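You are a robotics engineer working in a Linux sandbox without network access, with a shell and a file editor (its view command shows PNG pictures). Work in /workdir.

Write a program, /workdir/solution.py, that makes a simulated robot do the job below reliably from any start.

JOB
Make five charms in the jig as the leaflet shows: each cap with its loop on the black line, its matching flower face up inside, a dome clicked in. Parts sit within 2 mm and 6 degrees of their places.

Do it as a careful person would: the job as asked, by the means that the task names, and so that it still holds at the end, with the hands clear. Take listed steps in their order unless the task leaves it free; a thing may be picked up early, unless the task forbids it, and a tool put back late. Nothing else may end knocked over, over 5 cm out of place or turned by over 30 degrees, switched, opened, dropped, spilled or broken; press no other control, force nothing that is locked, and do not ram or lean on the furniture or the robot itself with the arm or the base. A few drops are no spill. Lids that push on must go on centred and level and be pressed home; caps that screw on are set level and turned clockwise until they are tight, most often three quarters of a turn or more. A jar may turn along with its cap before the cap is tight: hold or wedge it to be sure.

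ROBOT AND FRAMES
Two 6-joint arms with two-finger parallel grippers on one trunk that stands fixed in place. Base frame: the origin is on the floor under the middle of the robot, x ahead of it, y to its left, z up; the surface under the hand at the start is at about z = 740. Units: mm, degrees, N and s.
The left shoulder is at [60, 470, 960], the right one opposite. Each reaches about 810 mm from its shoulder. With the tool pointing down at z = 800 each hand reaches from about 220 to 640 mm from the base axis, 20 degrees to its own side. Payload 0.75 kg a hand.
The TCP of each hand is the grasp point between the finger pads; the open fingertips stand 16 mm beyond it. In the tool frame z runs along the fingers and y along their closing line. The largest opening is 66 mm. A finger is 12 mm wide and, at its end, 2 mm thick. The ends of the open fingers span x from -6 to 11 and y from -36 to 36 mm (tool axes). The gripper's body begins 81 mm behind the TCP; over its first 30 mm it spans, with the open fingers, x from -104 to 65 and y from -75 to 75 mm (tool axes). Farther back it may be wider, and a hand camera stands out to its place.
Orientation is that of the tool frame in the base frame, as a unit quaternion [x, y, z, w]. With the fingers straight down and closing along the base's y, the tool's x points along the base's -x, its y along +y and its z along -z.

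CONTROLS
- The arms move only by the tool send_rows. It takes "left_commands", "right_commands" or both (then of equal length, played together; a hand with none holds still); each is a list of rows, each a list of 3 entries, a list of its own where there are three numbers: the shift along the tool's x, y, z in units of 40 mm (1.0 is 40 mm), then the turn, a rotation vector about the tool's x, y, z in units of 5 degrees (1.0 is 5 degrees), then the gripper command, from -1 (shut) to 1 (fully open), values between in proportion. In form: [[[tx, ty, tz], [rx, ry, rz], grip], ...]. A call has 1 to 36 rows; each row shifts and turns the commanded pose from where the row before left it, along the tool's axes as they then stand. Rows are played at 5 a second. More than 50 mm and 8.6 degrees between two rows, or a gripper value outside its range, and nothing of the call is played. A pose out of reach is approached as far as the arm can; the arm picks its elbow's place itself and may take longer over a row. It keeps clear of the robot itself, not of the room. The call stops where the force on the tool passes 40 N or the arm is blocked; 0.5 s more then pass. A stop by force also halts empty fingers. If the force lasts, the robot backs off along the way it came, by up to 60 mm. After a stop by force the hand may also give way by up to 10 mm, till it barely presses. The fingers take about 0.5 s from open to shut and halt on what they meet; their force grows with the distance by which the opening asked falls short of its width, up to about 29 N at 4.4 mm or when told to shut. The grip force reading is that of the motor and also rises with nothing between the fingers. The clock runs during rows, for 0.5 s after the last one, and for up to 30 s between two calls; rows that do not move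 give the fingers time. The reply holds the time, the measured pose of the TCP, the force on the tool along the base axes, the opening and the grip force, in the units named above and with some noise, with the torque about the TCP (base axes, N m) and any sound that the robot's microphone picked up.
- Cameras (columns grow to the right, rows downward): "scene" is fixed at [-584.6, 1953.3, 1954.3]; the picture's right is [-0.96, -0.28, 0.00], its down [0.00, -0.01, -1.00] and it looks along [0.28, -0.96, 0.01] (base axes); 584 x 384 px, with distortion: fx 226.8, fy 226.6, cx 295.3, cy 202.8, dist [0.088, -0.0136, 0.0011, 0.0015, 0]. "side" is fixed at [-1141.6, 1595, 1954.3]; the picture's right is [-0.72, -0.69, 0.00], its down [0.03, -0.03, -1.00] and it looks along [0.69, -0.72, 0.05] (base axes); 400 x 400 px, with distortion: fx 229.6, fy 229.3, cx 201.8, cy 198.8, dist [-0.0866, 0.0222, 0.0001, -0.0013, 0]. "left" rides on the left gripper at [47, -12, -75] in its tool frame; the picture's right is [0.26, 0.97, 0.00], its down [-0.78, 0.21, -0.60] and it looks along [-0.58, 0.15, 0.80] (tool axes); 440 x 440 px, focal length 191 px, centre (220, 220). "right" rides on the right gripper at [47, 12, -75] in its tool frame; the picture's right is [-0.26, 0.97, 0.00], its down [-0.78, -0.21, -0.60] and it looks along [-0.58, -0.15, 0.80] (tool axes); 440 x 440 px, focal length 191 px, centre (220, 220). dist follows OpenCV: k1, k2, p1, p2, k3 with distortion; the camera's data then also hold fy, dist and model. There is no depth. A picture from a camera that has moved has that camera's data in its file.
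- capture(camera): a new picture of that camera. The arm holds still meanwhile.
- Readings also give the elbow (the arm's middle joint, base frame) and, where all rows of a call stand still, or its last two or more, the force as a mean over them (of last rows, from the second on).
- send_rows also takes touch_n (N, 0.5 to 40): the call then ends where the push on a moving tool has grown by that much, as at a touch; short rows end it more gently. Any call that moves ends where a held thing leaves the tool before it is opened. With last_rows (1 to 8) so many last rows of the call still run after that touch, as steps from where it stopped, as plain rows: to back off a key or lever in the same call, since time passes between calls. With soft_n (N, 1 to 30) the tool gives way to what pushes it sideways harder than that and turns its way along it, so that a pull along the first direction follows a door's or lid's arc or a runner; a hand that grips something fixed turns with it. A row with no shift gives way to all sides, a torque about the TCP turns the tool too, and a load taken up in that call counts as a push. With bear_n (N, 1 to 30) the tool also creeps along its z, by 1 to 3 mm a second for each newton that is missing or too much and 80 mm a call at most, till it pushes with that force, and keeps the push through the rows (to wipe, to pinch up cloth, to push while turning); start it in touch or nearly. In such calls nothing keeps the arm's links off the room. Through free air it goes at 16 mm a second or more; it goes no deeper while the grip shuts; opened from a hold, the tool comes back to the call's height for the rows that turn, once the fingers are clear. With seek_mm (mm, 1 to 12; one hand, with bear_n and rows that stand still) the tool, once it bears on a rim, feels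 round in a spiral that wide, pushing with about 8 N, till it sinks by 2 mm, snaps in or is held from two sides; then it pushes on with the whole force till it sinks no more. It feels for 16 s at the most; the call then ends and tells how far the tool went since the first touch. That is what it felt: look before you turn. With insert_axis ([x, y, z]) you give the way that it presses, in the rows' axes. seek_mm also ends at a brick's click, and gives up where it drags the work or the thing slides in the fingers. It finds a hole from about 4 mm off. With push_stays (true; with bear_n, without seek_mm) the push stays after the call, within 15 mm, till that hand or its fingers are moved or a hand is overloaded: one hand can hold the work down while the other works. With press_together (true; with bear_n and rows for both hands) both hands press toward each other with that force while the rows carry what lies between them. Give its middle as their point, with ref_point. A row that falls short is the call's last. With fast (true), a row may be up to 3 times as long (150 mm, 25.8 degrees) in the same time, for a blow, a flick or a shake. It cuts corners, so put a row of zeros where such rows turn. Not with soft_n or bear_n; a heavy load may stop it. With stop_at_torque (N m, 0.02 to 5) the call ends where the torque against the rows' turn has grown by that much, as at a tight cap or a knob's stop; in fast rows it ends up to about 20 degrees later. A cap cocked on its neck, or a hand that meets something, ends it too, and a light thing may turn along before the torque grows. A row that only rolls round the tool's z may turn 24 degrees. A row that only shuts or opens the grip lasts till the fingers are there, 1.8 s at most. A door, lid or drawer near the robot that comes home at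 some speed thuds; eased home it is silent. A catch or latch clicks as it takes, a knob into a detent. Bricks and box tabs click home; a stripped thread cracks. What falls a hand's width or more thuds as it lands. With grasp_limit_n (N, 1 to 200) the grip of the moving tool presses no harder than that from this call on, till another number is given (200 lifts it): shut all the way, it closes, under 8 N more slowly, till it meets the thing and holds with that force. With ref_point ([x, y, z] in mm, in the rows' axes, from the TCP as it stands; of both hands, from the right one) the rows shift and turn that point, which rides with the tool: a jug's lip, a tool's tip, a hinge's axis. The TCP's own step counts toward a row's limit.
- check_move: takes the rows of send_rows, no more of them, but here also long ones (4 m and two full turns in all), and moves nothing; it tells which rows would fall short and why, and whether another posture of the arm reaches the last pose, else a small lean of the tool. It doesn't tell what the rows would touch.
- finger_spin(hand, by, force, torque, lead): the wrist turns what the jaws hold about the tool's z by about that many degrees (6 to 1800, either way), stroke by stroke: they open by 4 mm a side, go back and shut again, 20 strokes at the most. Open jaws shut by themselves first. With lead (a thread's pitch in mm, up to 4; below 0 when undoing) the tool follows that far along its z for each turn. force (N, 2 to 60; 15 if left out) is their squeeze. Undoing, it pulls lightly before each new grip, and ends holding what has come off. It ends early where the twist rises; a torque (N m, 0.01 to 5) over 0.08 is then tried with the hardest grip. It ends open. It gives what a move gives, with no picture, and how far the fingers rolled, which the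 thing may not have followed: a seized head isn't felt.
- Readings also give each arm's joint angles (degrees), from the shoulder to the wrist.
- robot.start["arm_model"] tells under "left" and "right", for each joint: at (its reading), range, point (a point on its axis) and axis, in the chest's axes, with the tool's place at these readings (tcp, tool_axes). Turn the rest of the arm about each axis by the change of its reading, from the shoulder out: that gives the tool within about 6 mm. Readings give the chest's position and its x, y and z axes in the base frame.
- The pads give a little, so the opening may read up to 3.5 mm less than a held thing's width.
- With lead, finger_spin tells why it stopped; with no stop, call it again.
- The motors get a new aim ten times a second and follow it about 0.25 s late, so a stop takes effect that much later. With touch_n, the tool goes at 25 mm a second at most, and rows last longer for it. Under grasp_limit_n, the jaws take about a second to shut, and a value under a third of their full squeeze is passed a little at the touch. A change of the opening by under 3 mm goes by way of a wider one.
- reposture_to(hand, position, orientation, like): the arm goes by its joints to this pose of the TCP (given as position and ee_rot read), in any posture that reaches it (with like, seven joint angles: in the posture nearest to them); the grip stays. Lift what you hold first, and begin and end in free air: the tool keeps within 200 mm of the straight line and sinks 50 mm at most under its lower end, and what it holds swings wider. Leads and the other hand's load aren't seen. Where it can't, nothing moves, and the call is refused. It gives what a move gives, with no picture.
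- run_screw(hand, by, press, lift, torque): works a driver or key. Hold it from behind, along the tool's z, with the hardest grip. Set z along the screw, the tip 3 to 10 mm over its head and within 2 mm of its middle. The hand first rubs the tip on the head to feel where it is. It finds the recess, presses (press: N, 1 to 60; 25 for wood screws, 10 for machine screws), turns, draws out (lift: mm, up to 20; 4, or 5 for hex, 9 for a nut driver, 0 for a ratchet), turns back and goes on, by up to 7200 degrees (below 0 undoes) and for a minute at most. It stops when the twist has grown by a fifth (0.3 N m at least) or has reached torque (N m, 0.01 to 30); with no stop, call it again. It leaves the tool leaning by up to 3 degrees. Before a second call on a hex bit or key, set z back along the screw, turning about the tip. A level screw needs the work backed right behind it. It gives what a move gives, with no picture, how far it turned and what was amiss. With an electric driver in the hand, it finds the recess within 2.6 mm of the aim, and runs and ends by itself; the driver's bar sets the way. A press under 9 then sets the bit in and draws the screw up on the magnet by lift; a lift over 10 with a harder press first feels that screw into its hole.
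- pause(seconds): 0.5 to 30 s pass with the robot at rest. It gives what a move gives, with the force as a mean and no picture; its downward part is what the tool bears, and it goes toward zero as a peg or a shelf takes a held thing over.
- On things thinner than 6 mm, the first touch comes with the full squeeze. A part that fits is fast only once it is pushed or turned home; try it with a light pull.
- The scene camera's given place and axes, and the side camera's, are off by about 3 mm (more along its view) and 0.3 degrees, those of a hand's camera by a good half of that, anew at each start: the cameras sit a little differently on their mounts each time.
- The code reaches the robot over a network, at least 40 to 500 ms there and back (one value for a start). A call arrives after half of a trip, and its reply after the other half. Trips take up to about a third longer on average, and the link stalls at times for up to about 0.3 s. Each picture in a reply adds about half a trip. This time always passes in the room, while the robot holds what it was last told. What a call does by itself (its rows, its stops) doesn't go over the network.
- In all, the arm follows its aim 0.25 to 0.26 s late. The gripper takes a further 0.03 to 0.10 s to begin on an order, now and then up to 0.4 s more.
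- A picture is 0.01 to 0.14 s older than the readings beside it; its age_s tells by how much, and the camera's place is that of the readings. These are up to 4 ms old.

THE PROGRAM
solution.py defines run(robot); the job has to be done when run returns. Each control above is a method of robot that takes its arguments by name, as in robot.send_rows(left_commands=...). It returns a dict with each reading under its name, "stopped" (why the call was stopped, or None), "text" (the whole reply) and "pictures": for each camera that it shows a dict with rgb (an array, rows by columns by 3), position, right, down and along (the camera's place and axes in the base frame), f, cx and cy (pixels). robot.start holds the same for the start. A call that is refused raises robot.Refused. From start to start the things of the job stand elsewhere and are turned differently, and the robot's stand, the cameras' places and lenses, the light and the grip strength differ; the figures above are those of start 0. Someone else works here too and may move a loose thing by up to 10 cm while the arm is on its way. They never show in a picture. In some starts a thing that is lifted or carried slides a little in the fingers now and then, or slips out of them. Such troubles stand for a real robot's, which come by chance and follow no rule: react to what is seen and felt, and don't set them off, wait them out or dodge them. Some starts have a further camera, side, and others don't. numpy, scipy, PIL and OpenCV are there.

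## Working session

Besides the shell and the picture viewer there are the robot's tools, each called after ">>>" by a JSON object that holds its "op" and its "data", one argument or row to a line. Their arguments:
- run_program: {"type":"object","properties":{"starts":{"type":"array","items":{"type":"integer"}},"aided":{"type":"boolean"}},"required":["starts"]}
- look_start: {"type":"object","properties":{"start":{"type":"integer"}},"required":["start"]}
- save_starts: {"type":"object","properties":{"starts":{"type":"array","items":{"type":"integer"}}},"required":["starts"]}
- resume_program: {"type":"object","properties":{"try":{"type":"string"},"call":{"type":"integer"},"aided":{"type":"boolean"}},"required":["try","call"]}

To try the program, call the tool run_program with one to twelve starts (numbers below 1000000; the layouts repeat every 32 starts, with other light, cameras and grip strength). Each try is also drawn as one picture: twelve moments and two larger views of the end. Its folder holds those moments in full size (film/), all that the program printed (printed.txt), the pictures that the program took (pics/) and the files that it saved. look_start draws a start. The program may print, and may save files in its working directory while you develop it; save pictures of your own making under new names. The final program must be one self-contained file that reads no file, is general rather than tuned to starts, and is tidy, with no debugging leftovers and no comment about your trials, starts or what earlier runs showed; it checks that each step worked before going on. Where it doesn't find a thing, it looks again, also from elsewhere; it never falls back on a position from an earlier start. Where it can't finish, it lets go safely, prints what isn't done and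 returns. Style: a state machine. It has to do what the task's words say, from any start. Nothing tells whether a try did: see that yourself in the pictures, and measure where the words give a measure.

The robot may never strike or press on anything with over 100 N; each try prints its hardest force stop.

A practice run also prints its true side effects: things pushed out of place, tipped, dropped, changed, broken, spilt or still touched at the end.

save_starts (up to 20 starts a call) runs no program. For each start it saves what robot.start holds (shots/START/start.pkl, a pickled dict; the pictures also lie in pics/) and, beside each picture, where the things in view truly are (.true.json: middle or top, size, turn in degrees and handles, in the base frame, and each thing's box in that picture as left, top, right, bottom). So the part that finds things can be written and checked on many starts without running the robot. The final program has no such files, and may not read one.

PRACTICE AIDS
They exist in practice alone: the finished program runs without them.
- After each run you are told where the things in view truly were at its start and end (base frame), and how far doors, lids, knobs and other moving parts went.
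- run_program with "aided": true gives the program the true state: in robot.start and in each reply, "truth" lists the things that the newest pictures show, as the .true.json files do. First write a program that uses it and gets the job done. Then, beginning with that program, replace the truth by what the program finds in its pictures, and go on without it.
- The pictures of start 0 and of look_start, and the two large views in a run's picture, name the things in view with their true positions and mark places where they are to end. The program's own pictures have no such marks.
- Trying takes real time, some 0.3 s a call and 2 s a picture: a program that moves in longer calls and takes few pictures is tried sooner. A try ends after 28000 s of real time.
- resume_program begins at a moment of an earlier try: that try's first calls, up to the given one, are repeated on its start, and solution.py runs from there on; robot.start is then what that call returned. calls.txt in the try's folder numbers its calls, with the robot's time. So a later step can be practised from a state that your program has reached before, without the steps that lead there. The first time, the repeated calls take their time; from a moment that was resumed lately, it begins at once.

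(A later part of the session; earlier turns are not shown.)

View /workdir/v/a.png

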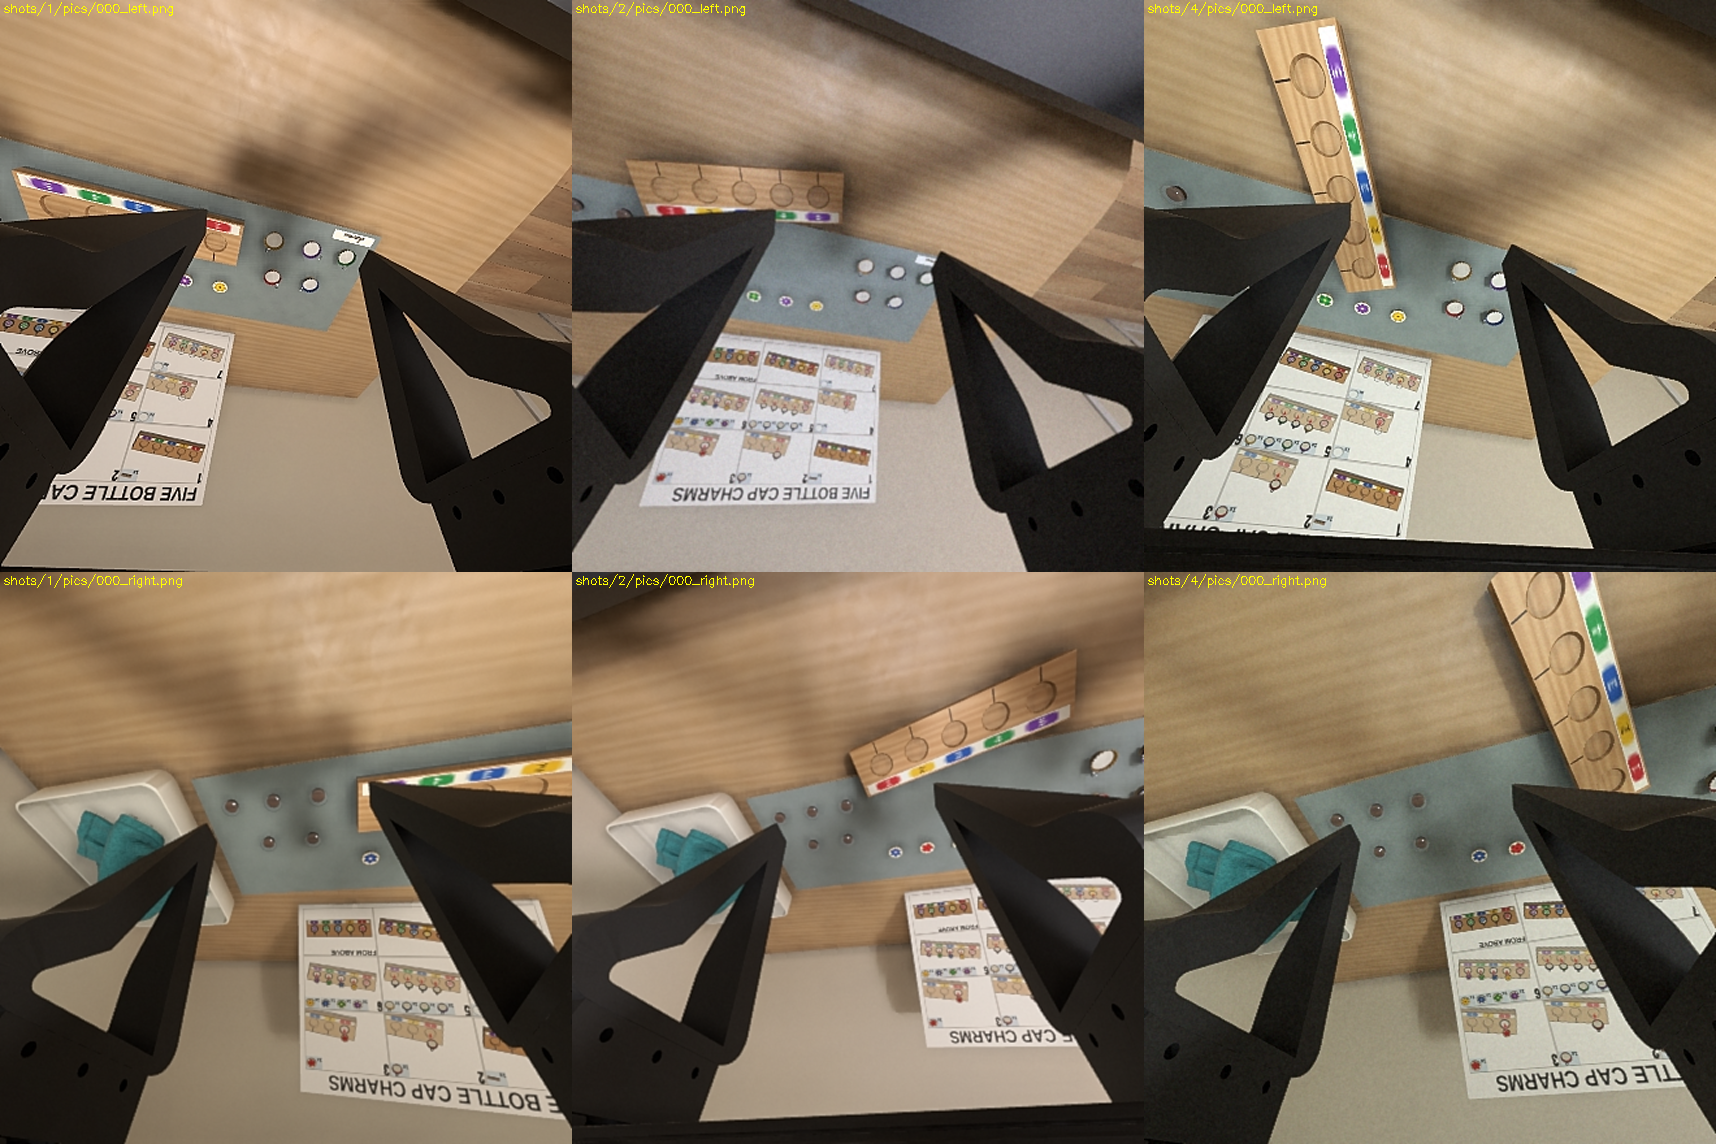

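```bash
cd /workdir; cat > base.py <<'E'
import numpy as np, cv2, pickle, json
from scipy.spatial.transform import Rotation as Rot
np.set_printoptions(precision=2,suppress=True,linewidth=160)
DOWN=np.array([[-1.,0,0],[0,1,0],[0,0,-1]])
def rz(d): return Rot.from_euler('z',d,degrees=True).as_matrix()
def ry(d): return Rot.from_euler('y',d,degrees=True).as_matrix()
def rx(d): return Rot.from_euler('x',d,degrees=True).as_matrix()
class Arm:
    def __init__(s,robot,side):
        s.r=robot;s.side=side;s.grip=1.0;s.take(robot.start);s.cp=s.p.copy();s.cR=s.R.copy()
    def take(s,rep):
        s.rep=rep
        s.p=np.array(rep[s.side+'_position'],float);s.R=Rot.from_quat(rep[s.side+'_ee_rot']).as_matrix()
        s.f=np.array(rep[s.side+'_ft_force']);s.w=rep[s.side+'_width']
    def rows(s,p,R,step=35,turn=7,grip=None):
        if grip is not None: s.grip=grip
        rv=Rot.from_matrix(s.cR.T@R).as_rotvec(degrees=True)
        n=int(max(1,np.ceil(np.linalg.norm(p-s.cp)/step),np.ceil(np.linalg.norm(rv)/turn)))
        rows=[];Rc=s.cR.copy();d=(p-s.cp)/n
        for i in range(n):
            rows.append([list(Rc.T@d/40),list(rv/n/5),s.grip])
            Rc=Rc@Rot.from_rotvec(rv/n,degrees=True).as_matrix()
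        return rows
    def go(s,p,R,step=35,turn=7,grip=None,still=0,**kw):
        p=np.array(p,float)
        rows=s.rows(p,R,step,turn,grip)+[[[0,0,0],[0,0,0],s.grip]]*still
        for i in range(0,len(rows),36):
            rep=s.r.send_rows(**{s.side+'_commands':rows[i:i+36]},**kw);s.take(rep)
            if rep['stopped']: print('STOP',rep['stopped']);break
        s.cp=p;s.cR=R
        print(s.side,'t',rep['time'],'cmd',p,'err',s.p-p,'rot',Rot.from_matrix(s.R@R.T).as_rotvec(degrees=True),'F',s.f,'w',s.w,list(rep['pictures']))
        return rep
    def cap(s):
        rep=s.r.capture(camera=s.side);return rep
E
cat > exp.py <<'E'
def run(robot):
    L=Arm(robot,'left');R=Arm(robot,'right')
    print(robot.start.get('truth'))
    rep=L.go([380,120,1000],DOWN);print(rep['text']);print(rep.keys())
    rep=L.cap();print(rep['text']);print(rep.keys())
    R.go([380,-300,1000],DOWN)
    for y in (110,0,-100):
        for (x,z) in ((640,950),(610,870)):
            L.go([x,y,z],rz(-10)@ry(-20)@DOWN);L.cap()
    L.go([500,0,900],DOWN);L.cap()
    L.go([480,230,850],DOWN);L.cap()
    L.go([468,230,800],DOWN);L.cap()
    L.go([468,230,850],DOWN)
    L.go([580,35,850],DOWN)
    L.go([580,35,790],DOWN);L.cap()
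    L.go([483,30,850],DOWN);L.cap()
    L.go([483,30,810],DOWN);L.cap()
    L.go([400,230,950],DOWN)
    R.go([465,-277,850],DOWN);R.cap()
    R.go([465,-277,795],DOWN);R.cap()
E
cat base.py exp.py > solution.py
```

```text
(no output)
```

>>> {"op": "run_program", "data": {
  "starts": [1],
  "aided": true
}}

```text
start 1: the program ran to its end; ended at 33 s after 34 calls; force stops 1, the hardest at 46 N; side effects: none; picture: runs/004_start1/film.png
truly, at the start (base frame, mm): charm jig middle [483.0, -25.0, 760.0], turned -90.0 degrees; red charm cap middle [538.0, 182.0, 760.0], turned -55.0 degrees; yellow charm cap middle [468.0, 164.0, 760.0], turned -110.0 degrees; yellow flower disc middle [580.0, 95.0, 758.0], turned 160.0 degrees; blue charm cap middle [537.0, 247.0, 760.0], turned -140.0 degrees; blue flower disc middle [580.0, -145.0, 758.0], turned -130.0 degrees; green charm cap middle [468.0, 290.0, 760.0], turned -75.0 degrees; purple charm cap middle [467.0, 230.0, 760.0], turned -30.0 degrees; purple flower disc middle [580.0, 35.0, 758.0], turned 10.0 degrees; glass dome middle [465.0, -215.0, 761.0], turned 90.0 degrees; charms project board middle [540.0, -25.0, 748.0], turned -90.0 degrees; teal t-shirt middle [559.0, -528.0, 776.0], its own corners (two of the hem, then the upper outer ends) [[555.0, -449.0, 745.0], [563.0, -521.0, 745.0], [461.0, -577.0, 745.0], [636.0, -473.0, 745.0]], the middle of its top edge [536.0, -612.0, 749.0], 20% lying open; shirt basket middle [550.0, -525.0, 765.0], turned -180.0 degrees
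truly, at the end (base frame, mm): charm jig middle [482.0, -25.0, 760.0], turned -90.0 degrees; red charm cap middle [536.0, 182.0, 760.0], turned -55.0 degrees; yellow charm cap middle [467.0, 164.0, 760.0], turned -110.0 degrees; yellow flower disc middle [579.0, 95.0, 758.0], turned 160.0 degrees; blue charm cap middle [536.0, 248.0, 760.0], turned -140.0 degrees; purple charm cap middle [465.0, 230.0, 760.0], turned -30.0 degrees; glass dome middle [465.0, -215.0, 761.0], turned 90.0 degrees; glass dome middle [465.0, -277.0, 761.0], turned 90.0 degrees; glass dome middle [465.0, -339.0, 761.0], turned 90.0 degrees; glass dome middle [535.0, -230.0, 761.0], turned 90.0 degrees; glass dome middle [535.0, -300.0, 761.0], turned 90.0 degrees; charms project board middle [539.0, -25.0, 748.0], turned -90.0 degrees; shirt basket middle [550.0, -525.0, 765.0], turned -180.0 degrees; teal t-shirt middle [559.0, -528.0, 776.0], its own corners (two of the hem, then the upper outer ends) [[555.0, -449.0, 745.0], [563.0, -521.0, 745.0], [461.0, -577.0, 745.0], [636.0, -473.0, 745.0]], the middle of its top edge [536.0, -612.0, 749.0], 20% lying open; charm leaflet middle [807.0, -72.0, 873.0], turned -92.0 degrees
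gles', 'left_elbow', 'right_position', 'right_ee_rot', 'right_ft_force', 'right_ft_torque', 'right_width', 'right_grasp_force', 'right_joint angles', 'right_elbow', "left joints allow a turn about the tool's z of", 'chest position', 'chest axes', 'truth', 'pictures'])
taken
dict_keys(['stopped', 'text', 'taken', 'truth', 'pictures'])
right t 2.6 cmd [ 380. -300. 1000.] err [ 1.   2.  -1.5] rot [ 0.11  0.23 -0.11] F [6.5 4.8 1.5] w 66.0 []
left t 4.7 cmd [640. 110. 950.] err [-82.6   1.5  15.9] rot [0.08 6.65 2.91] F [-3.2  3.3  1.3] w 66.0 []
left t 6.5 cmd [610. 110. 870.] err [-88.3   3.5   6. ] rot [1.06 7.27 2.95] F [11.5 -9.6 -0.8] w 66.0 []
left t 8.0 cmd [640.   0. 950.] err [-101.1   69.2  -33.8] rot [0.69 6.73 3.48] F [-6.7  7.   0.1] w 66.0 []
left t 9.7 cmd [610.   0. 870.] err [-109.7   69.1  -39.6] rot [1.28 7.13 2.99] F [ 11.3 -12.1  -3. ] w 66.0 []
left t 11.1 cmd [ 640. -100.  950.] err [-122.9  132.6  -80.8] rot [0.81 6.61 3.39] F [-6.2  6.1  0.9] w 66.0 []
left t 12.7 cmd [ 610. -100.  870.] err [-127.   131.1  -78.8] rot [0.44 6.05 3.22] F [ 10.3 -10.7   0.2] w 66.0 []
left t 14.8 cmd [500.   0. 900.] err [-133.9  120.8  -68.9] rot [0.46 6.08 2.41] F [ 6.4 -6.7 -3.1] w 66.0 []
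left t 17.2 cmd [480. 230. 850.] err [-150.8  117.   -59.7] rot [-0.23  6.42  3.33] F [ 5.7 -3.1 -3.8] w 66.0 []
STOP stopped in row 2 (left hand): the force on the tool passed its limit at 46 N (the readings are from after the stop); the commanded pose is now the measured one
left t 19.0 cmd [468. 230. 800.] err [-147.4  119.   -42.4] rot [-0.92  4.93  3.44] F [-1.8  1.8  5.2] w 65.5 []
left t 20.4 cmd [468. 230. 850.] err [-148.   120.2  -48.3] rot [-0.69  5.73  2.98] F [-0.9 -0.5 -3.8] w 66.0 []
left t 22.5 cmd [580.  35. 850.] err [-134.2  130.6  -51.2] rot [-0.69  5.16  3.32] F [-6.7  5.9  1.7] w 66.0 []
left t 23.6 cmd [580.  35. 790.] err [-127.9  123.5  -22.8] rot [-2.18  3.44  3.55] F [-8.6  8.8 32.4] w 63.9 []
left t 25.4 cmd [483.  30. 850.] err [-129.5  123.7  -50.6] rot [-0.11  5.16  3.21] F [ 5.4 -6.2 -4. ] w 66.0 []
left t 26.8 cmd [483.  30. 810.] err [-129.7  121.5  -39.3] rot [-0.92  4.36  3.55] F [ 1.5 -1.8  2.3] w 66.0 []
left t 29.4 cmd [400. 230. 950.] err [-132.7  115.7  -39.2] rot [-0.92  4.81  3.55] F [ 4.  -3.2 -0.7] w 66.0 []
right t 31.1 cmd [ 465. -277.  850.] err [-5.1  1.4 -0.6] rot [ 0.    0.46 -0.11] F [-8.  -2.5  0.4] w 66.0 []
right t 32.5 cmd [ 465. -277.  795.] err [1.7 4.8 4.9] rot [ 0.46 -0.46  0.  ] F [0.8 0.3 1.9] w 66.0 []
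```

```bash
cd /workdir; ls runs/004_start1 runs/004_start1/*/ | head -80; cat runs/004_start1/calls.txt | cut -c1-250; head -c 6000 runs/004_start1/printed.txt | tail -c 2500
```

```text
runs/004_start1:
calls.txt
film
film.png
pics
printed.txt
solution.py

runs/004_start1/film/:
00_0s.png
01_6s.png
02_6s.png
03_13s.png
04_13s.png
05_19s.png
06_19s.png
07_25s.png
08_25s.png
09_31s.png
10_31s.png
11_33s.png

runs/004_start1/pics/:
000_left.json
000_left.png
000_right.json
000_right.png
000_scene.json
000_scene.png
000_side.json
000_side.png
002_left.json
002_left.png
005_left.json
005_left.png
008_left.json
008_left.png
010_left.json
010_left.png
012_left.json
012_left.png
014_left.json
014_left.png
017_left.json
017_left.png
019_left.json
019_left.png
021_left.json
021_left.png
024_left.json
024_left.png
028_left.json
028_left.png
031_left.json
031_left.png
033_left.json
033_left.png
037_right.json
037_right.png
039_right.json
039_right.png
1 1.1 s send_rows
2 1.2 s capture
3 2.6 s send_rows
4 4.7 s send_rows
5 4.9 s capture
6 6.5 s send_rows
7 6.7 s capture
8 8.0 s send_rows
9 8.2 s capture
10 9.7 s send_rows
11 9.8 s capture
12 11.1 s send_rows
13 11.3 s capture
14 12.7 s send_rows
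15 13.0 s capture
16 14.8 s send_rows
17 15.0 s capture
18 17.2 s send_rows
19 17.4 s capture
20 19.0 s send_rows
21 19.2 s capture
22 20.4 s send_rows
23 22.5 s send_rows
24 23.6 s send_rows
25 23.8 s capture
26 25.4 s send_rows
27 25.6 s capture
28 26.8 s send_rows
29 27.0 s capture
30 29.4 s send_rows
31 31.1 s send_rows
32 31.3 s capture
33 32.5 s send_rows
34 32.7 s capture
gles', 'left_elbow', 'right_position', 'right_ee_rot', 'right_ft_force', 'right_ft_torque', 'right_width', 'right_grasp_force', 'right_joint angles', 'right_elbow', "left joints allow a turn about the tool's z of", 'chest position', 'chest axes', 'truth', 'pictures'])
taken
dict_keys(['stopped', 'text', 'taken', 'truth', 'pictures'])
right t 2.6 cmd [ 380. -300. 1000.] err [ 1.   2.  -1.5] rot [ 0.11  0.23 -0.11] F [6.5 4.8 1.5] w 66.0 []
left t 4.7 cmd [640. 110. 950.] err [-82.6   1.5  15.9] rot [0.08 6.65 2.91] F [-3.2  3.3  1.3] w 66.0 []
left t 6.5 cmd [610. 110. 870.] err [-88.3   3.5   6. ] rot [1.06 7.27 2.95] F [11.5 -9.6 -0.8] w 66.0 []
left t 8.0 cmd [640.   0. 950.] err [-101.1   69.2  -33.8] rot [0.69 6.73 3.48] F [-6.7  7.   0.1] w 66.0 []
left t 9.7 cmd [610.   0. 870.] err [-109.7   69.1  -39.6] rot [1.28 7.13 2.99] F [ 11.3 -12.1  -3. ] w 66.0 []
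left t 11.1 cmd [ 640. -100.  950.] err [-122.9  132.6  -80.8] rot [0.81 6.61 3.39] F [-6.2  6.1  0.9] w 66.0 []
left t 12.7 cmd [ 610. -100.  870.] err [-127.   131.1  -78.8] rot [0.44 6.05 3.22] F [ 10.3 -10.7   0.2] w 66.0 []
left t 14.8 cmd [500.   0. 900.] err [-133.9  120.8  -68.9] rot [0.46 6.08 2.41] F [ 6.4 -6.7 -3.1] w 66.0 []
left t 17.2 cmd [480. 230. 850.] err [-150.8  117.   -59.7] rot [-0.23  6.42  3.33] F [ 5.7 -3.1 -3.8] w 66.0 []
STOP stopped in row 2 (left hand): the force on the tool passed its limit at 46 N (the readings are from after the stop); the commanded pose is now the measured one
left t 19.0 cmd [468. 230. 800.] err [-147.4  119.   -42.4] rot [-0.92  4.93  3.44] F [-1.8  1.8  5.2] w 65.5 []
left t 20.4 cmd [468. 230. 850.] err [-148.   120.2  -48.3] rot [-0.69  5.73  2.98] F [-0.9 -0.5 -3.8] w 66.0 []
left t 22.5 cmd [580.  35. 850.] err [-134.2  130.6  -51.2] rot [-0.69  5.16  3.32] F [-6.7  5.9  1.7] w 66.0 []
left t 23.6 cmd [580.  35. 790.] err [-127.9  123.5  -22.8] rot [-2.18  3.44  3.55] F [-8.6  8.8 32.4] w 63.9 []
left t 25.4 cmd [483.  30. 850.] err [-129.5  123.7  -50.6] rot [-0.11  5.16  3.21] F [ 5.4 -6.2 -4. ] w 66.0 []
left t 26.8 cmd [483.  30. 810.] err [-129.7  121.5  -39.3] rot [-0.92  4.36  3.55] F [ 1.5 -1.8  2.3] w 66.0 []
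left t 29.4 cmd [400. 230. 950.] err [-132.7  115.7  -39.2] rot [-0.92  4.81  3.55] F [ 4.  -3.2 -0.7] w 66.0 []
right t 31.1 cmd [ 465. -277.  850.] err [-5.1  1.4 -0.6] rot [ 0.    0.46 -0.11] F [-8.  -2.5  0.4] w 66.0 []
right t 32.5 cmd [ 465. -277.  795.] err [1.7 4.8 4.9] rot [ 0.46 -0.46  0.  ] F [0.8 0.3 1.9] w 66.0 []
```

View /workdir/runs/004_start1/film.png

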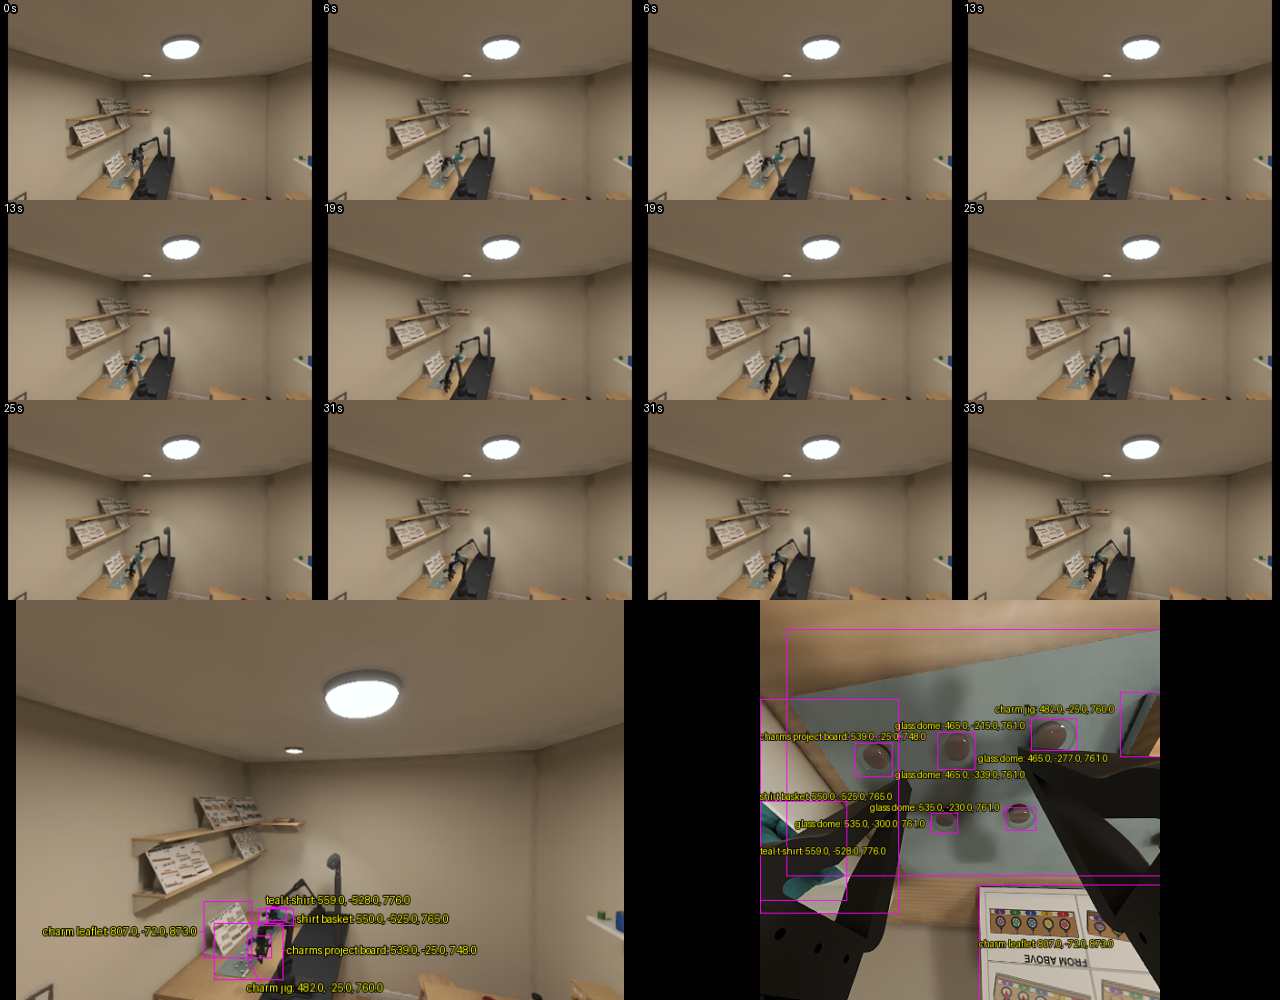

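```bash
cd /workdir; cat >> base.py <<'E'

UP=np.hypot(300,60);UPA=np.degrees(np.arctan2(60,300));FORE=300.;TOOL=200.
def shoulder(side): return np.array([60.,470. if side=='left' else -470.,960.])
def wrist_dist(side,p,R): return np.linalg.norm(np.array(p)-R[:,2]*TOOL-shoulder(side))
def fk(side,q):
    s=-1 if side=='left' else 1
    A=rz(s*q[0]);p=shoulder(side)
    A=A@ry(q[1]);p=p+A@np.array([60,0,300.])
    A=A@ry(q[3]);p=p+A@np.array([0,0,300.])
    A=A@rz(s*q[4])@ry(q[5])@rz(s*q[6])
    return p+A[:,2]*TOOL,A
E
python3 - <<'E'
exec(open('/workdir/base.py').read())
for s in (0,1,24,27):
  d=pickle.load(open(f'/workdir/shots/{s}/start.pkl','rb'))
  for side in ('left','right'):
    p,A=fk(side,d[side+'_joint angles'])
    R=Rot.from_quat(d[side+'_ee_rot']).as_matrix()
    print(side,d[side+'_joint angles'],p-d[side+'_position'],Rot.from_matrix(A.T@R).as_rotvec(degrees=True))
    c=d['pictures'][side]
    print('  ',R.T@(c['position']-d[side+'_position']),R.T@c['right'],R.T@c['down'],R.T@c['along'],c['f'],c['cx'],c['cy'])
for s in range(32):
  d=pickle.load(open(f'/workdir/shots/{s}/start.pkl','rb'))
  print(s,[ (d['pictures'][k]['f'],d['pictures'][k]['cx'],d['pictures'][k].get('dist')) for k in ('left','right')],d['chest position'])
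E
cat > exp.py <<'E'
def lean(side,p,yaw=0,lim=585):
    # least outward lean that keeps the wrist in reach
    d=np.array(p)-shoulder(side);az=np.degrees(np.arctan2(d[1],d[0]))
    for t in range(0,90):
        R=rz(az)@ry(-t)@rz(-az+yaw)@DOWN
        if wrist_dist(side,p,R)<lim: return R
def run(robot):
    L=Arm(robot,'left');R=Arm(robot,'right')
    def G(A,p,yaw=0,R=None):
        R=lean(A.side,p,yaw) if R is None else R
        assert wrist_dist(A.side,p,R)<600,(p,wrist_dist(A.side,p,R))
        rep=A.go(p,R);A.cap();return rep
    R.go([380,-300,1000],DOWN)
    rep=G(L,[450,150,950]);print(rep['text'])
    G(L,[620,100,930],R=rz(-25)@ry(-50)@DOWN)
    G(L,[660,100,900],R=rz(-25)@ry(-55)@DOWN)
    G(L,[650,60,850],R=rz(-30)@ry(-55)@DOWN)
    G(L,[480,230,850])
    G(L,[468,230,800])
    G(L,[468,230,785])
    G(L,[468,230,850])
    G(L,[580,95,850],-35)
    G(L,[580,95,790],-35)
    G(L,[483,80,850],-35)
    G(L,[483,80,805],-35)
    G(L,[400,230,950])
    G(R,[620,-200,930],R=rz(25)@ry(-50)@DOWN)
    G(R,[670,-170,920],R=rz(25)@ry(-55)@DOWN)
    G(R,[680,-170,850],R=rz(25)@ry(-55)@DOWN)
    G(R,[670,-120,880],R=rz(35)@ry(-60)@DOWN)
    G(R,[465,-277,850])
    G(R,[465,-277,790])
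E
cat base.py exp.py > solution.py
```

```text
left [51.8, 16.5, 0.0, 73.4, 0.0, 91.5, 51.7] [ 0.27 -0.09 -1.11] [ 0.07 -0.18 -0.1 ]
   [ 46.71 -12.54 -75.48] [ 0.26  0.97 -0.  ] [-0.78  0.21 -0.59] [-0.57  0.15  0.8 ] 191.0 220.0 220.0
right [38.1, 14.4, 0.0, 83.6, 0.0, 83.2, 37.8] [ 0.43 -0.28 -0.75] [-0.05 -0.03 -0.04]
   [ 46.74  12.46 -75.91] [-0.26  0.97 -0.  ] [-0.78 -0.21 -0.6 ] [-0.58 -0.15  0.8 ] 191.0 220.0 220.0
left [51.5, 15.0, 0.0, 75.2, 0.0, 91.1, 51.2] [ 0.34 -0.05 -0.45] [-0.02 -0.01 -0.07]
   [ 47.41 -12.92 -75.69] [0.26 0.97 0.  ] [-0.78  0.21 -0.6 ] [-0.58  0.15  0.8 ] 191.0 220.0 220.0
right [40.5, 7.9, 0.0, 92.8, 0.1, 80.6, 40.2] [ 0.33 -0.26 -0.24] [-0.08 -0.02  0.05]
   [ 46.93  12.17 -76.12] [-0.26  0.97  0.  ] [-0.78 -0.2  -0.6 ] [-0.58 -0.15  0.8 ] 191.0 220.0 220.0
left [-31.7, 4.7, 0.0, 104.9, 0.0, 72.1, -31.7] [ 0.4   0.03 -0.47] [-0.09 -0.07 -0.12]
   [ 47.15 -12.77 -75.52] [ 0.26  0.97 -0.  ] [-0.78  0.21 -0.6 ] [-0.58  0.15  0.8 ] 191.0 220.0 220.0
right [39.6, 4.0, 0.0, 94.9, -0.1, 82.2, 39.4] [ 0.28  0.1  -0.29] [0.03 0.02 0.1 ]
   [ 47.04  12.13 -75.93] [-0.26  0.97 -0.  ] [-0.78 -0.21 -0.6 ] [-0.58 -0.15  0.8 ] 191.0 220.0 220.0
left [-30.2, 1.8, 0.0, 92.3, 0.0, 87.5, -30.1] [ 0.57  0.02 -0.  ] [ 0.   -0.01 -0.13]
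   [ 47.28 -12.18 -75.62] [ 0.25  0.97 -0.  ] [-0.78  0.2  -0.6 ] [-0.58  0.15  0.8 ] 191.0 220.0 220.0
right [15.4, 9.8, 0.0, 86.4, -0.1, 85.1, 15.3] [ 0.09 -0.18 -1.04] [-0.1  -0.08 -0.01]
   [ 47.8   12.64 -75.94] [-0.26  0.97 -0.  ] [-0.77 -0.21 -0.6 ] [-0.58 -0.15  0.8 ] 191.0 220.0 220.0
0 [(191.0, 220.0, None), (191.0, 220.0, None)] [0.1, 0.0, 960.2]
1 [(191.0, 220.0, None), (191.0, 220.0, None)] [0.1, 0.0, 959.9]
2 [(191.0, 220.0, None), (191.0, 220.0, None)] [-0.0, 0.1, 960.0]
3 [(191.0, 220.0, None), (191.0, 220.0, None)] [0.1, 0.0, 960.1]
4 [(191.0, 220.0, None), (191.0, 220.0, None)] [0.0, -0.0, 960.1]
5 [(191.0, 220.0, None), (191.0, 220.0, None)] [-0.1, 0.1, 960.0]
6 [(191.0, 220.0, None), (191.0, 220.0, None)] [-0.1, -0.0, 960.2]
7 [(191.0, 220.0, None), (191.0, 220.0, None)] [-0.0, 0.1, 959.8]
8 [(191.0, 220.0, None), (191.0, 220.0, None)] [0.0, 0.0, 960.1]
9 [(191.0, 220.0, None), (191.0, 220.0, None)] [0.1, 0.1, 959.9]
10 [(191.0, 220.0, None), (191.0, 220.0, None)] [-0.1, 0.0, 960.2]
11 [(191.0, 220.0, None), (191.0, 220.0, None)] [0.0, 0.0, 960.0]
12 [(191.0, 220.0, None), (191.0, 220.0, None)] [0.2, 0.0, 959.9]
13 [(191.0, 220.0, None), (191.0, 220.0, None)] [0.0, 0.2, 960.0]
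14 [(191.0, 220.0, None), (191.0, 220.0, None)] [-0.0, 0.0, 960.0]
15 [(191.0, 220.0, None), (191.0, 220.0, None)] [-0.1, -0.0, 959.9]
16 [(191.0, 220.0, None), (191.0, 220.0, None)] [0.1, -0.0, 960.0]
17 [(191.0, 220.0, None), (191.0, 220.0, None)] [-0.1, 0.1, 959.9]
18 [(191.0, 220.0, None), (191.0, 220.0, None)] [0.1, 0.1, 960.1]
19 [(191.0, 220.0, None), (191.0, 220.0, None)] [-0.1, 0.1, 959.9]
20 [(191.0, 220.0, None), (191.0, 220.0, None)] [0.2, -0.2, 960.1]
21 [(191.0, 220.0, None), (191.0, 220.0, None)] [0.1, -0.1, 960.2]
22 [(191.0, 220.0, None), (191.0, 220.0, None)] [0.1, -0.1, 960.1]
23 [(191.0, 220.0, None), (191.0, 220.0, None)] [-0.0, -0.1, 960.2]
24 [(191.0, 220.0, None), (191.0, 220.0, None)] [-0.2, -0.0, 960.0]
25 [(191.0, 220.0, None), (191.0, 220.0, None)] [-0.1, -0.0, 959.9]
26 [(191.0, 220.0, None), (191.0, 220.0, None)] [0.2, -0.0, 960.0]
27 [(191.0, 220.0, None), (191.0, 220.0, None)] [0.0, -0.2, 959.9]
28 [(191.0, 220.0, None), (191.0, 220.0, None)] [0.1, -0.2, 960.1]
29 [(191.0, 220.0, None), (191.0, 220.0, None)] [-0.1, -0.1, 960.1]
30 [(191.0, 220.0, None), (191.0, 220.0, None)] [-0.0, -0.2, 960.0]
31 [(191.0, 220.0, None), (191.0, 220.0, None)] [-0.1, 0.0, 960.1]
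```

>>> {"op": "run_program", "data": {
  "starts": [1]
}}

```text
start 1: the program ran to its end; ended at 37 s after 39 calls; force stops 0; side effects: none; picture: runs/005_start1/film.png
truly, at the start (base frame, mm): charm jig middle [483.0, -25.0, 760.0], turned -90.0 degrees; red charm cap middle [538.0, 182.0, 760.0], turned -55.0 degrees; yellow charm cap middle [468.0, 164.0, 760.0], turned -110.0 degrees; yellow flower disc middle [580.0, 95.0, 758.0], turned 160.0 degrees; blue charm cap middle [537.0, 247.0, 760.0], turned -140.0 degrees; blue flower disc middle [580.0, -145.0, 758.0], turned -130.0 degrees; green charm cap middle [468.0, 290.0, 760.0], turned -75.0 degrees; purple charm cap middle [467.0, 230.0, 760.0], turned -30.0 degrees; purple flower disc middle [580.0, 35.0, 758.0], turned 10.0 degrees; glass dome middle [465.0, -215.0, 761.0], turned 90.0 degrees; charms project board middle [540.0, -25.0, 748.0], turned -90.0 degrees; teal t-shirt middle [559.0, -528.0, 776.0], its own corners (two of the hem, then the upper outer ends) [[555.0, -449.0, 745.0], [563.0, -521.0, 745.0], [461.0, -577.0, 745.0], [636.0, -473.0, 745.0]], the middle of its top edge [536.0, -612.0, 749.0], 20% lying open; shirt basket middle [550.0, -525.0, 765.0], turned -180.0 degrees
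truly, at the end (base frame, mm): charm jig middle [483.0, -25.0, 760.0], turned -90.0 degrees; red charm cap middle [538.0, 182.0, 760.0], turned -55.0 degrees; yellow charm cap middle [468.0, 164.0, 760.0], turned -110.0 degrees; blue charm cap middle [537.0, 247.0, 760.0], turned -140.0 degrees; green charm cap middle [468.0, 290.0, 760.0], turned -75.0 degrees; purple charm cap middle [467.0, 230.0, 760.0], turned -30.0 degrees; glass dome middle [465.0, -215.0, 761.0], turned 90.0 degrees; glass dome middle [465.0, -277.0, 761.0], turned 90.0 degrees; glass dome middle [465.0, -339.0, 761.0], turned 90.0 degrees; glass dome middle [535.0, -230.0, 761.0], turned 90.0 degrees; glass dome middle [535.0, -300.0, 761.0], turned 90.0 degrees; charms project board middle [540.0, -25.0, 748.0], turned -90.0 degrees; shirt basket middle [550.0, -525.0, 765.0], turned -180.0 degrees; teal t-shirt middle [559.0, -528.0, 776.0], its own corners (two of the hem, then the upper outer ends) [[555.0, -449.0, 745.0], [563.0, -521.0, 745.0], [461.0, -577.0, 745.0], [636.0, -473.0, 745.0]], the middle of its top edge [536.0, -612.0, 749.0], 20% lying open; charm leaflet middle [807.0, -72.0, 873.0], turned -92.0 degrees
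66.0
left_grasp_force: 0.1
left_joint angles: [39.4, 31.0, 0.0, 65.6, 0.1, 84.0, 39.6]
left_elbow: [219.0, 339.0, 1186.0]
right_position: [381.4, -297.3, 997.4]
right_ee_rot: [0.0, 1.0, 0.001, -0.003]
right_ft_force: [7.0, 4.2, 0.9]
right_ft_torque: [-0.07, 0.04, -0.04]
right_width: 66.0
right_grasp_force: 0.1
right_joint angles: [28.1, 2.3, 0.0, 99.3, 0.3, 78.7, 28.0]
right_elbow: [123.1, -436.0, 1256.8]
left joints allow a turn about the tool's z of: [210.0, -130.0]
chest position: [0.1, 0.0, 959.9]
chest axes: [[1.0, 0.0, 0.0], [0.0, 1.0, 0.0], [0.0, 0.0, 1.0]]
left t 5.5 cmd [620. 100. 930.] err [-4.7 -1.1 -1.8] rot [-0.39  1.1   0.37] F [-7.9  6.9  1. ] w 66.0 []
left t 6.9 cmd [660. 100. 900.] err [-3.7 -0.5 -1.9] rot [0.26 0.71 0.05] F [-7.5  6.9  2.5] w 66.0 []
left t 8.4 cmd [650.  60. 850.] err [-0.7  0.5 -1.4] rot [0.04 0.69 0.39] F [-8.6  8.   3. ] w 66.0 []
left t 11.2 cmd [480. 230. 850.] err [-0.6 -4.9 -6.6] rot [-0.    0.34 -0.69] F [ 9.1 -5.3 -2.4] w 66.0 []
left t 12.6 cmd [468. 230. 800.] err [ 4.2 -1.5  6.8] rot [-0.57 -0.46 -0.11] F [ 0.9 -1.1  1.5] w 66.0 []
left t 13.9 cmd [468. 230. 785.] err [ 4.5 -2.1  5.9] rot [-0.57 -0.46 -0.11] F [0.9 0.6 2.7] w 66.0 []
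left t 15.2 cmd [468. 230. 850.] err [ -2.7   2.5 -10.4] rot [0.46 1.26 0.  ] F [-0.2  1.2 -4.7] w 66.0 []
left t 17.4 cmd [580.  95. 850.] err [-0.1  2.6  0.3] rot [0.15 0.79 0.72] F [-12.3   8.9   0.4] w 66.0 []
left t 18.8 cmd [580.  95. 790.] err [0.9 0.  3.6] rot [-0.24  0.51  0.58] F [-7.9  5.   2.5] w 66.0 []
left t 20.6 cmd [483.  80. 850.] err [ -1.    2.6 -16. ] rot [ 0.92  1.39 -0.06] F [ 1.7 -1.7 -4.1] w 66.0 []
left t 22.1 cmd [483.  80. 805.] err [ 3.  -1.6  5.8] rot [-0.65 -0.16 -0.17] F [ 0.6 -1.3  2. ] w 66.0 []
left t 24.4 cmd [400. 230. 950.] err [ 0.4 -4.2 -4.5] rot [-0.23  0.34 -0.8 ] F [ 7.5 -5.7 -0.2] w 66.0 []
right t 27.2 cmd [ 620. -200.  930.] err [-3.   1.4 -0.2] rot [-0.11  0.57  0.11] F [-6.  -3.3  1.6] w 66.0 []
right t 28.6 cmd [ 670. -170.  920.] err [-2.1 -3.9 -2.6] rot [-0.04  0.92 -0.3 ] F [-9.6 -5.1  1. ] w 66.0 []
right t 30.3 cmd [ 680. -170.  850.] err [-3.7  2.8 -2.5] rot [-0.16  0.94  0.43] F [-9.5 -6.8  3.6] w 66.0 []
right t 32.0 cmd [ 670. -120.  880.] err [-1.2 -0.9 -7.1] rot [-0.14  0.91 -0.1 ] F [-2.  -0.2  2. ] w 66.0 []
right t 35.0 cmd [ 465. -277.  850.] err [ 1.4  3.  -5.6] rot [0.11 0.34 0.57] F [ 8.   4.1 -2.6] w 66.0 []
right t 36.4 cmd [ 465. -277.  790.] err [2.4 4.6 6.1] rot [ 0.57 -0.34  0.34] F [1.1 0.5 3. ] w 66.0 []
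```

```bash
cd /workdir; cat > mont.py <<'E'
import sys,cv2,numpy as np,glob
def mont(files,out,cols=3,scale=1.0,flip=False,crop=None):
    ims=[cv2.imread(f) for f in files]
    if crop: ims=[i[crop[1]:crop[3],crop[0]:crop[2]] for i in ims]
    if flip: ims=[i[::-1,::-1] for i in ims]
    ims=[cv2.resize(i,None,fx=scale,fy=scale,interpolation=cv2.INTER_CUBIC) for i in ims]
    h=max(i.shape[0] for i in ims);w=max(i.shape[1] for i in ims)
    rows=(len(ims)+cols-1)//cols
    M=np.zeros((rows*h,cols*w,3),np.uint8)
    for k,i in enumerate(ims):
        r,c=divmod(k,cols);M[r*h:r*h+i.shape[0],c*w:c*w+i.shape[1]]=i
        cv2.putText(M,files[k].split('/')[-1],(c*w+3,r*h+12),0,0.4,(0,255,255),1)
    cv2.imwrite(out,M)
if __name__=='__main__':
    a=sys.argv[1:];flip='-f' in a;a=[x for x in a if x!='-f'];crop=None
    if '-c' in a:
        i=a.index('-c');crop=[int(x) for x in a[i+1].split(',')];del a[i:i+2]
    mont(a[3:],a[0],int(a[1]),float(a[2]),flip,crop)
E
F=($(ls runs/005_start1/pics/*.png | grep -v 000_)); echo ${F[@]##*/}; python3 mont.py -f v/a.png 2 1.8 ${F[1]} ${F[2]} ${F[3]} ${F[14]}; python3 mont.py -f v/b.png 3 1.3 ${F[5]} ${F[6]} ${F[9]} ${F[10]} ${F[11]} ${F[18]}
```

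```text
003_left.png 006_left.png 008_left.png 010_left.png 013_left.png 015_left.png 017_left.png 019_left.png 022_left.png 024_left.png 026_left.png 028_left.png 031_left.png 033_right.png 035_right.png 038_right.png 040_right.png 042_right.png 045_right.png
```

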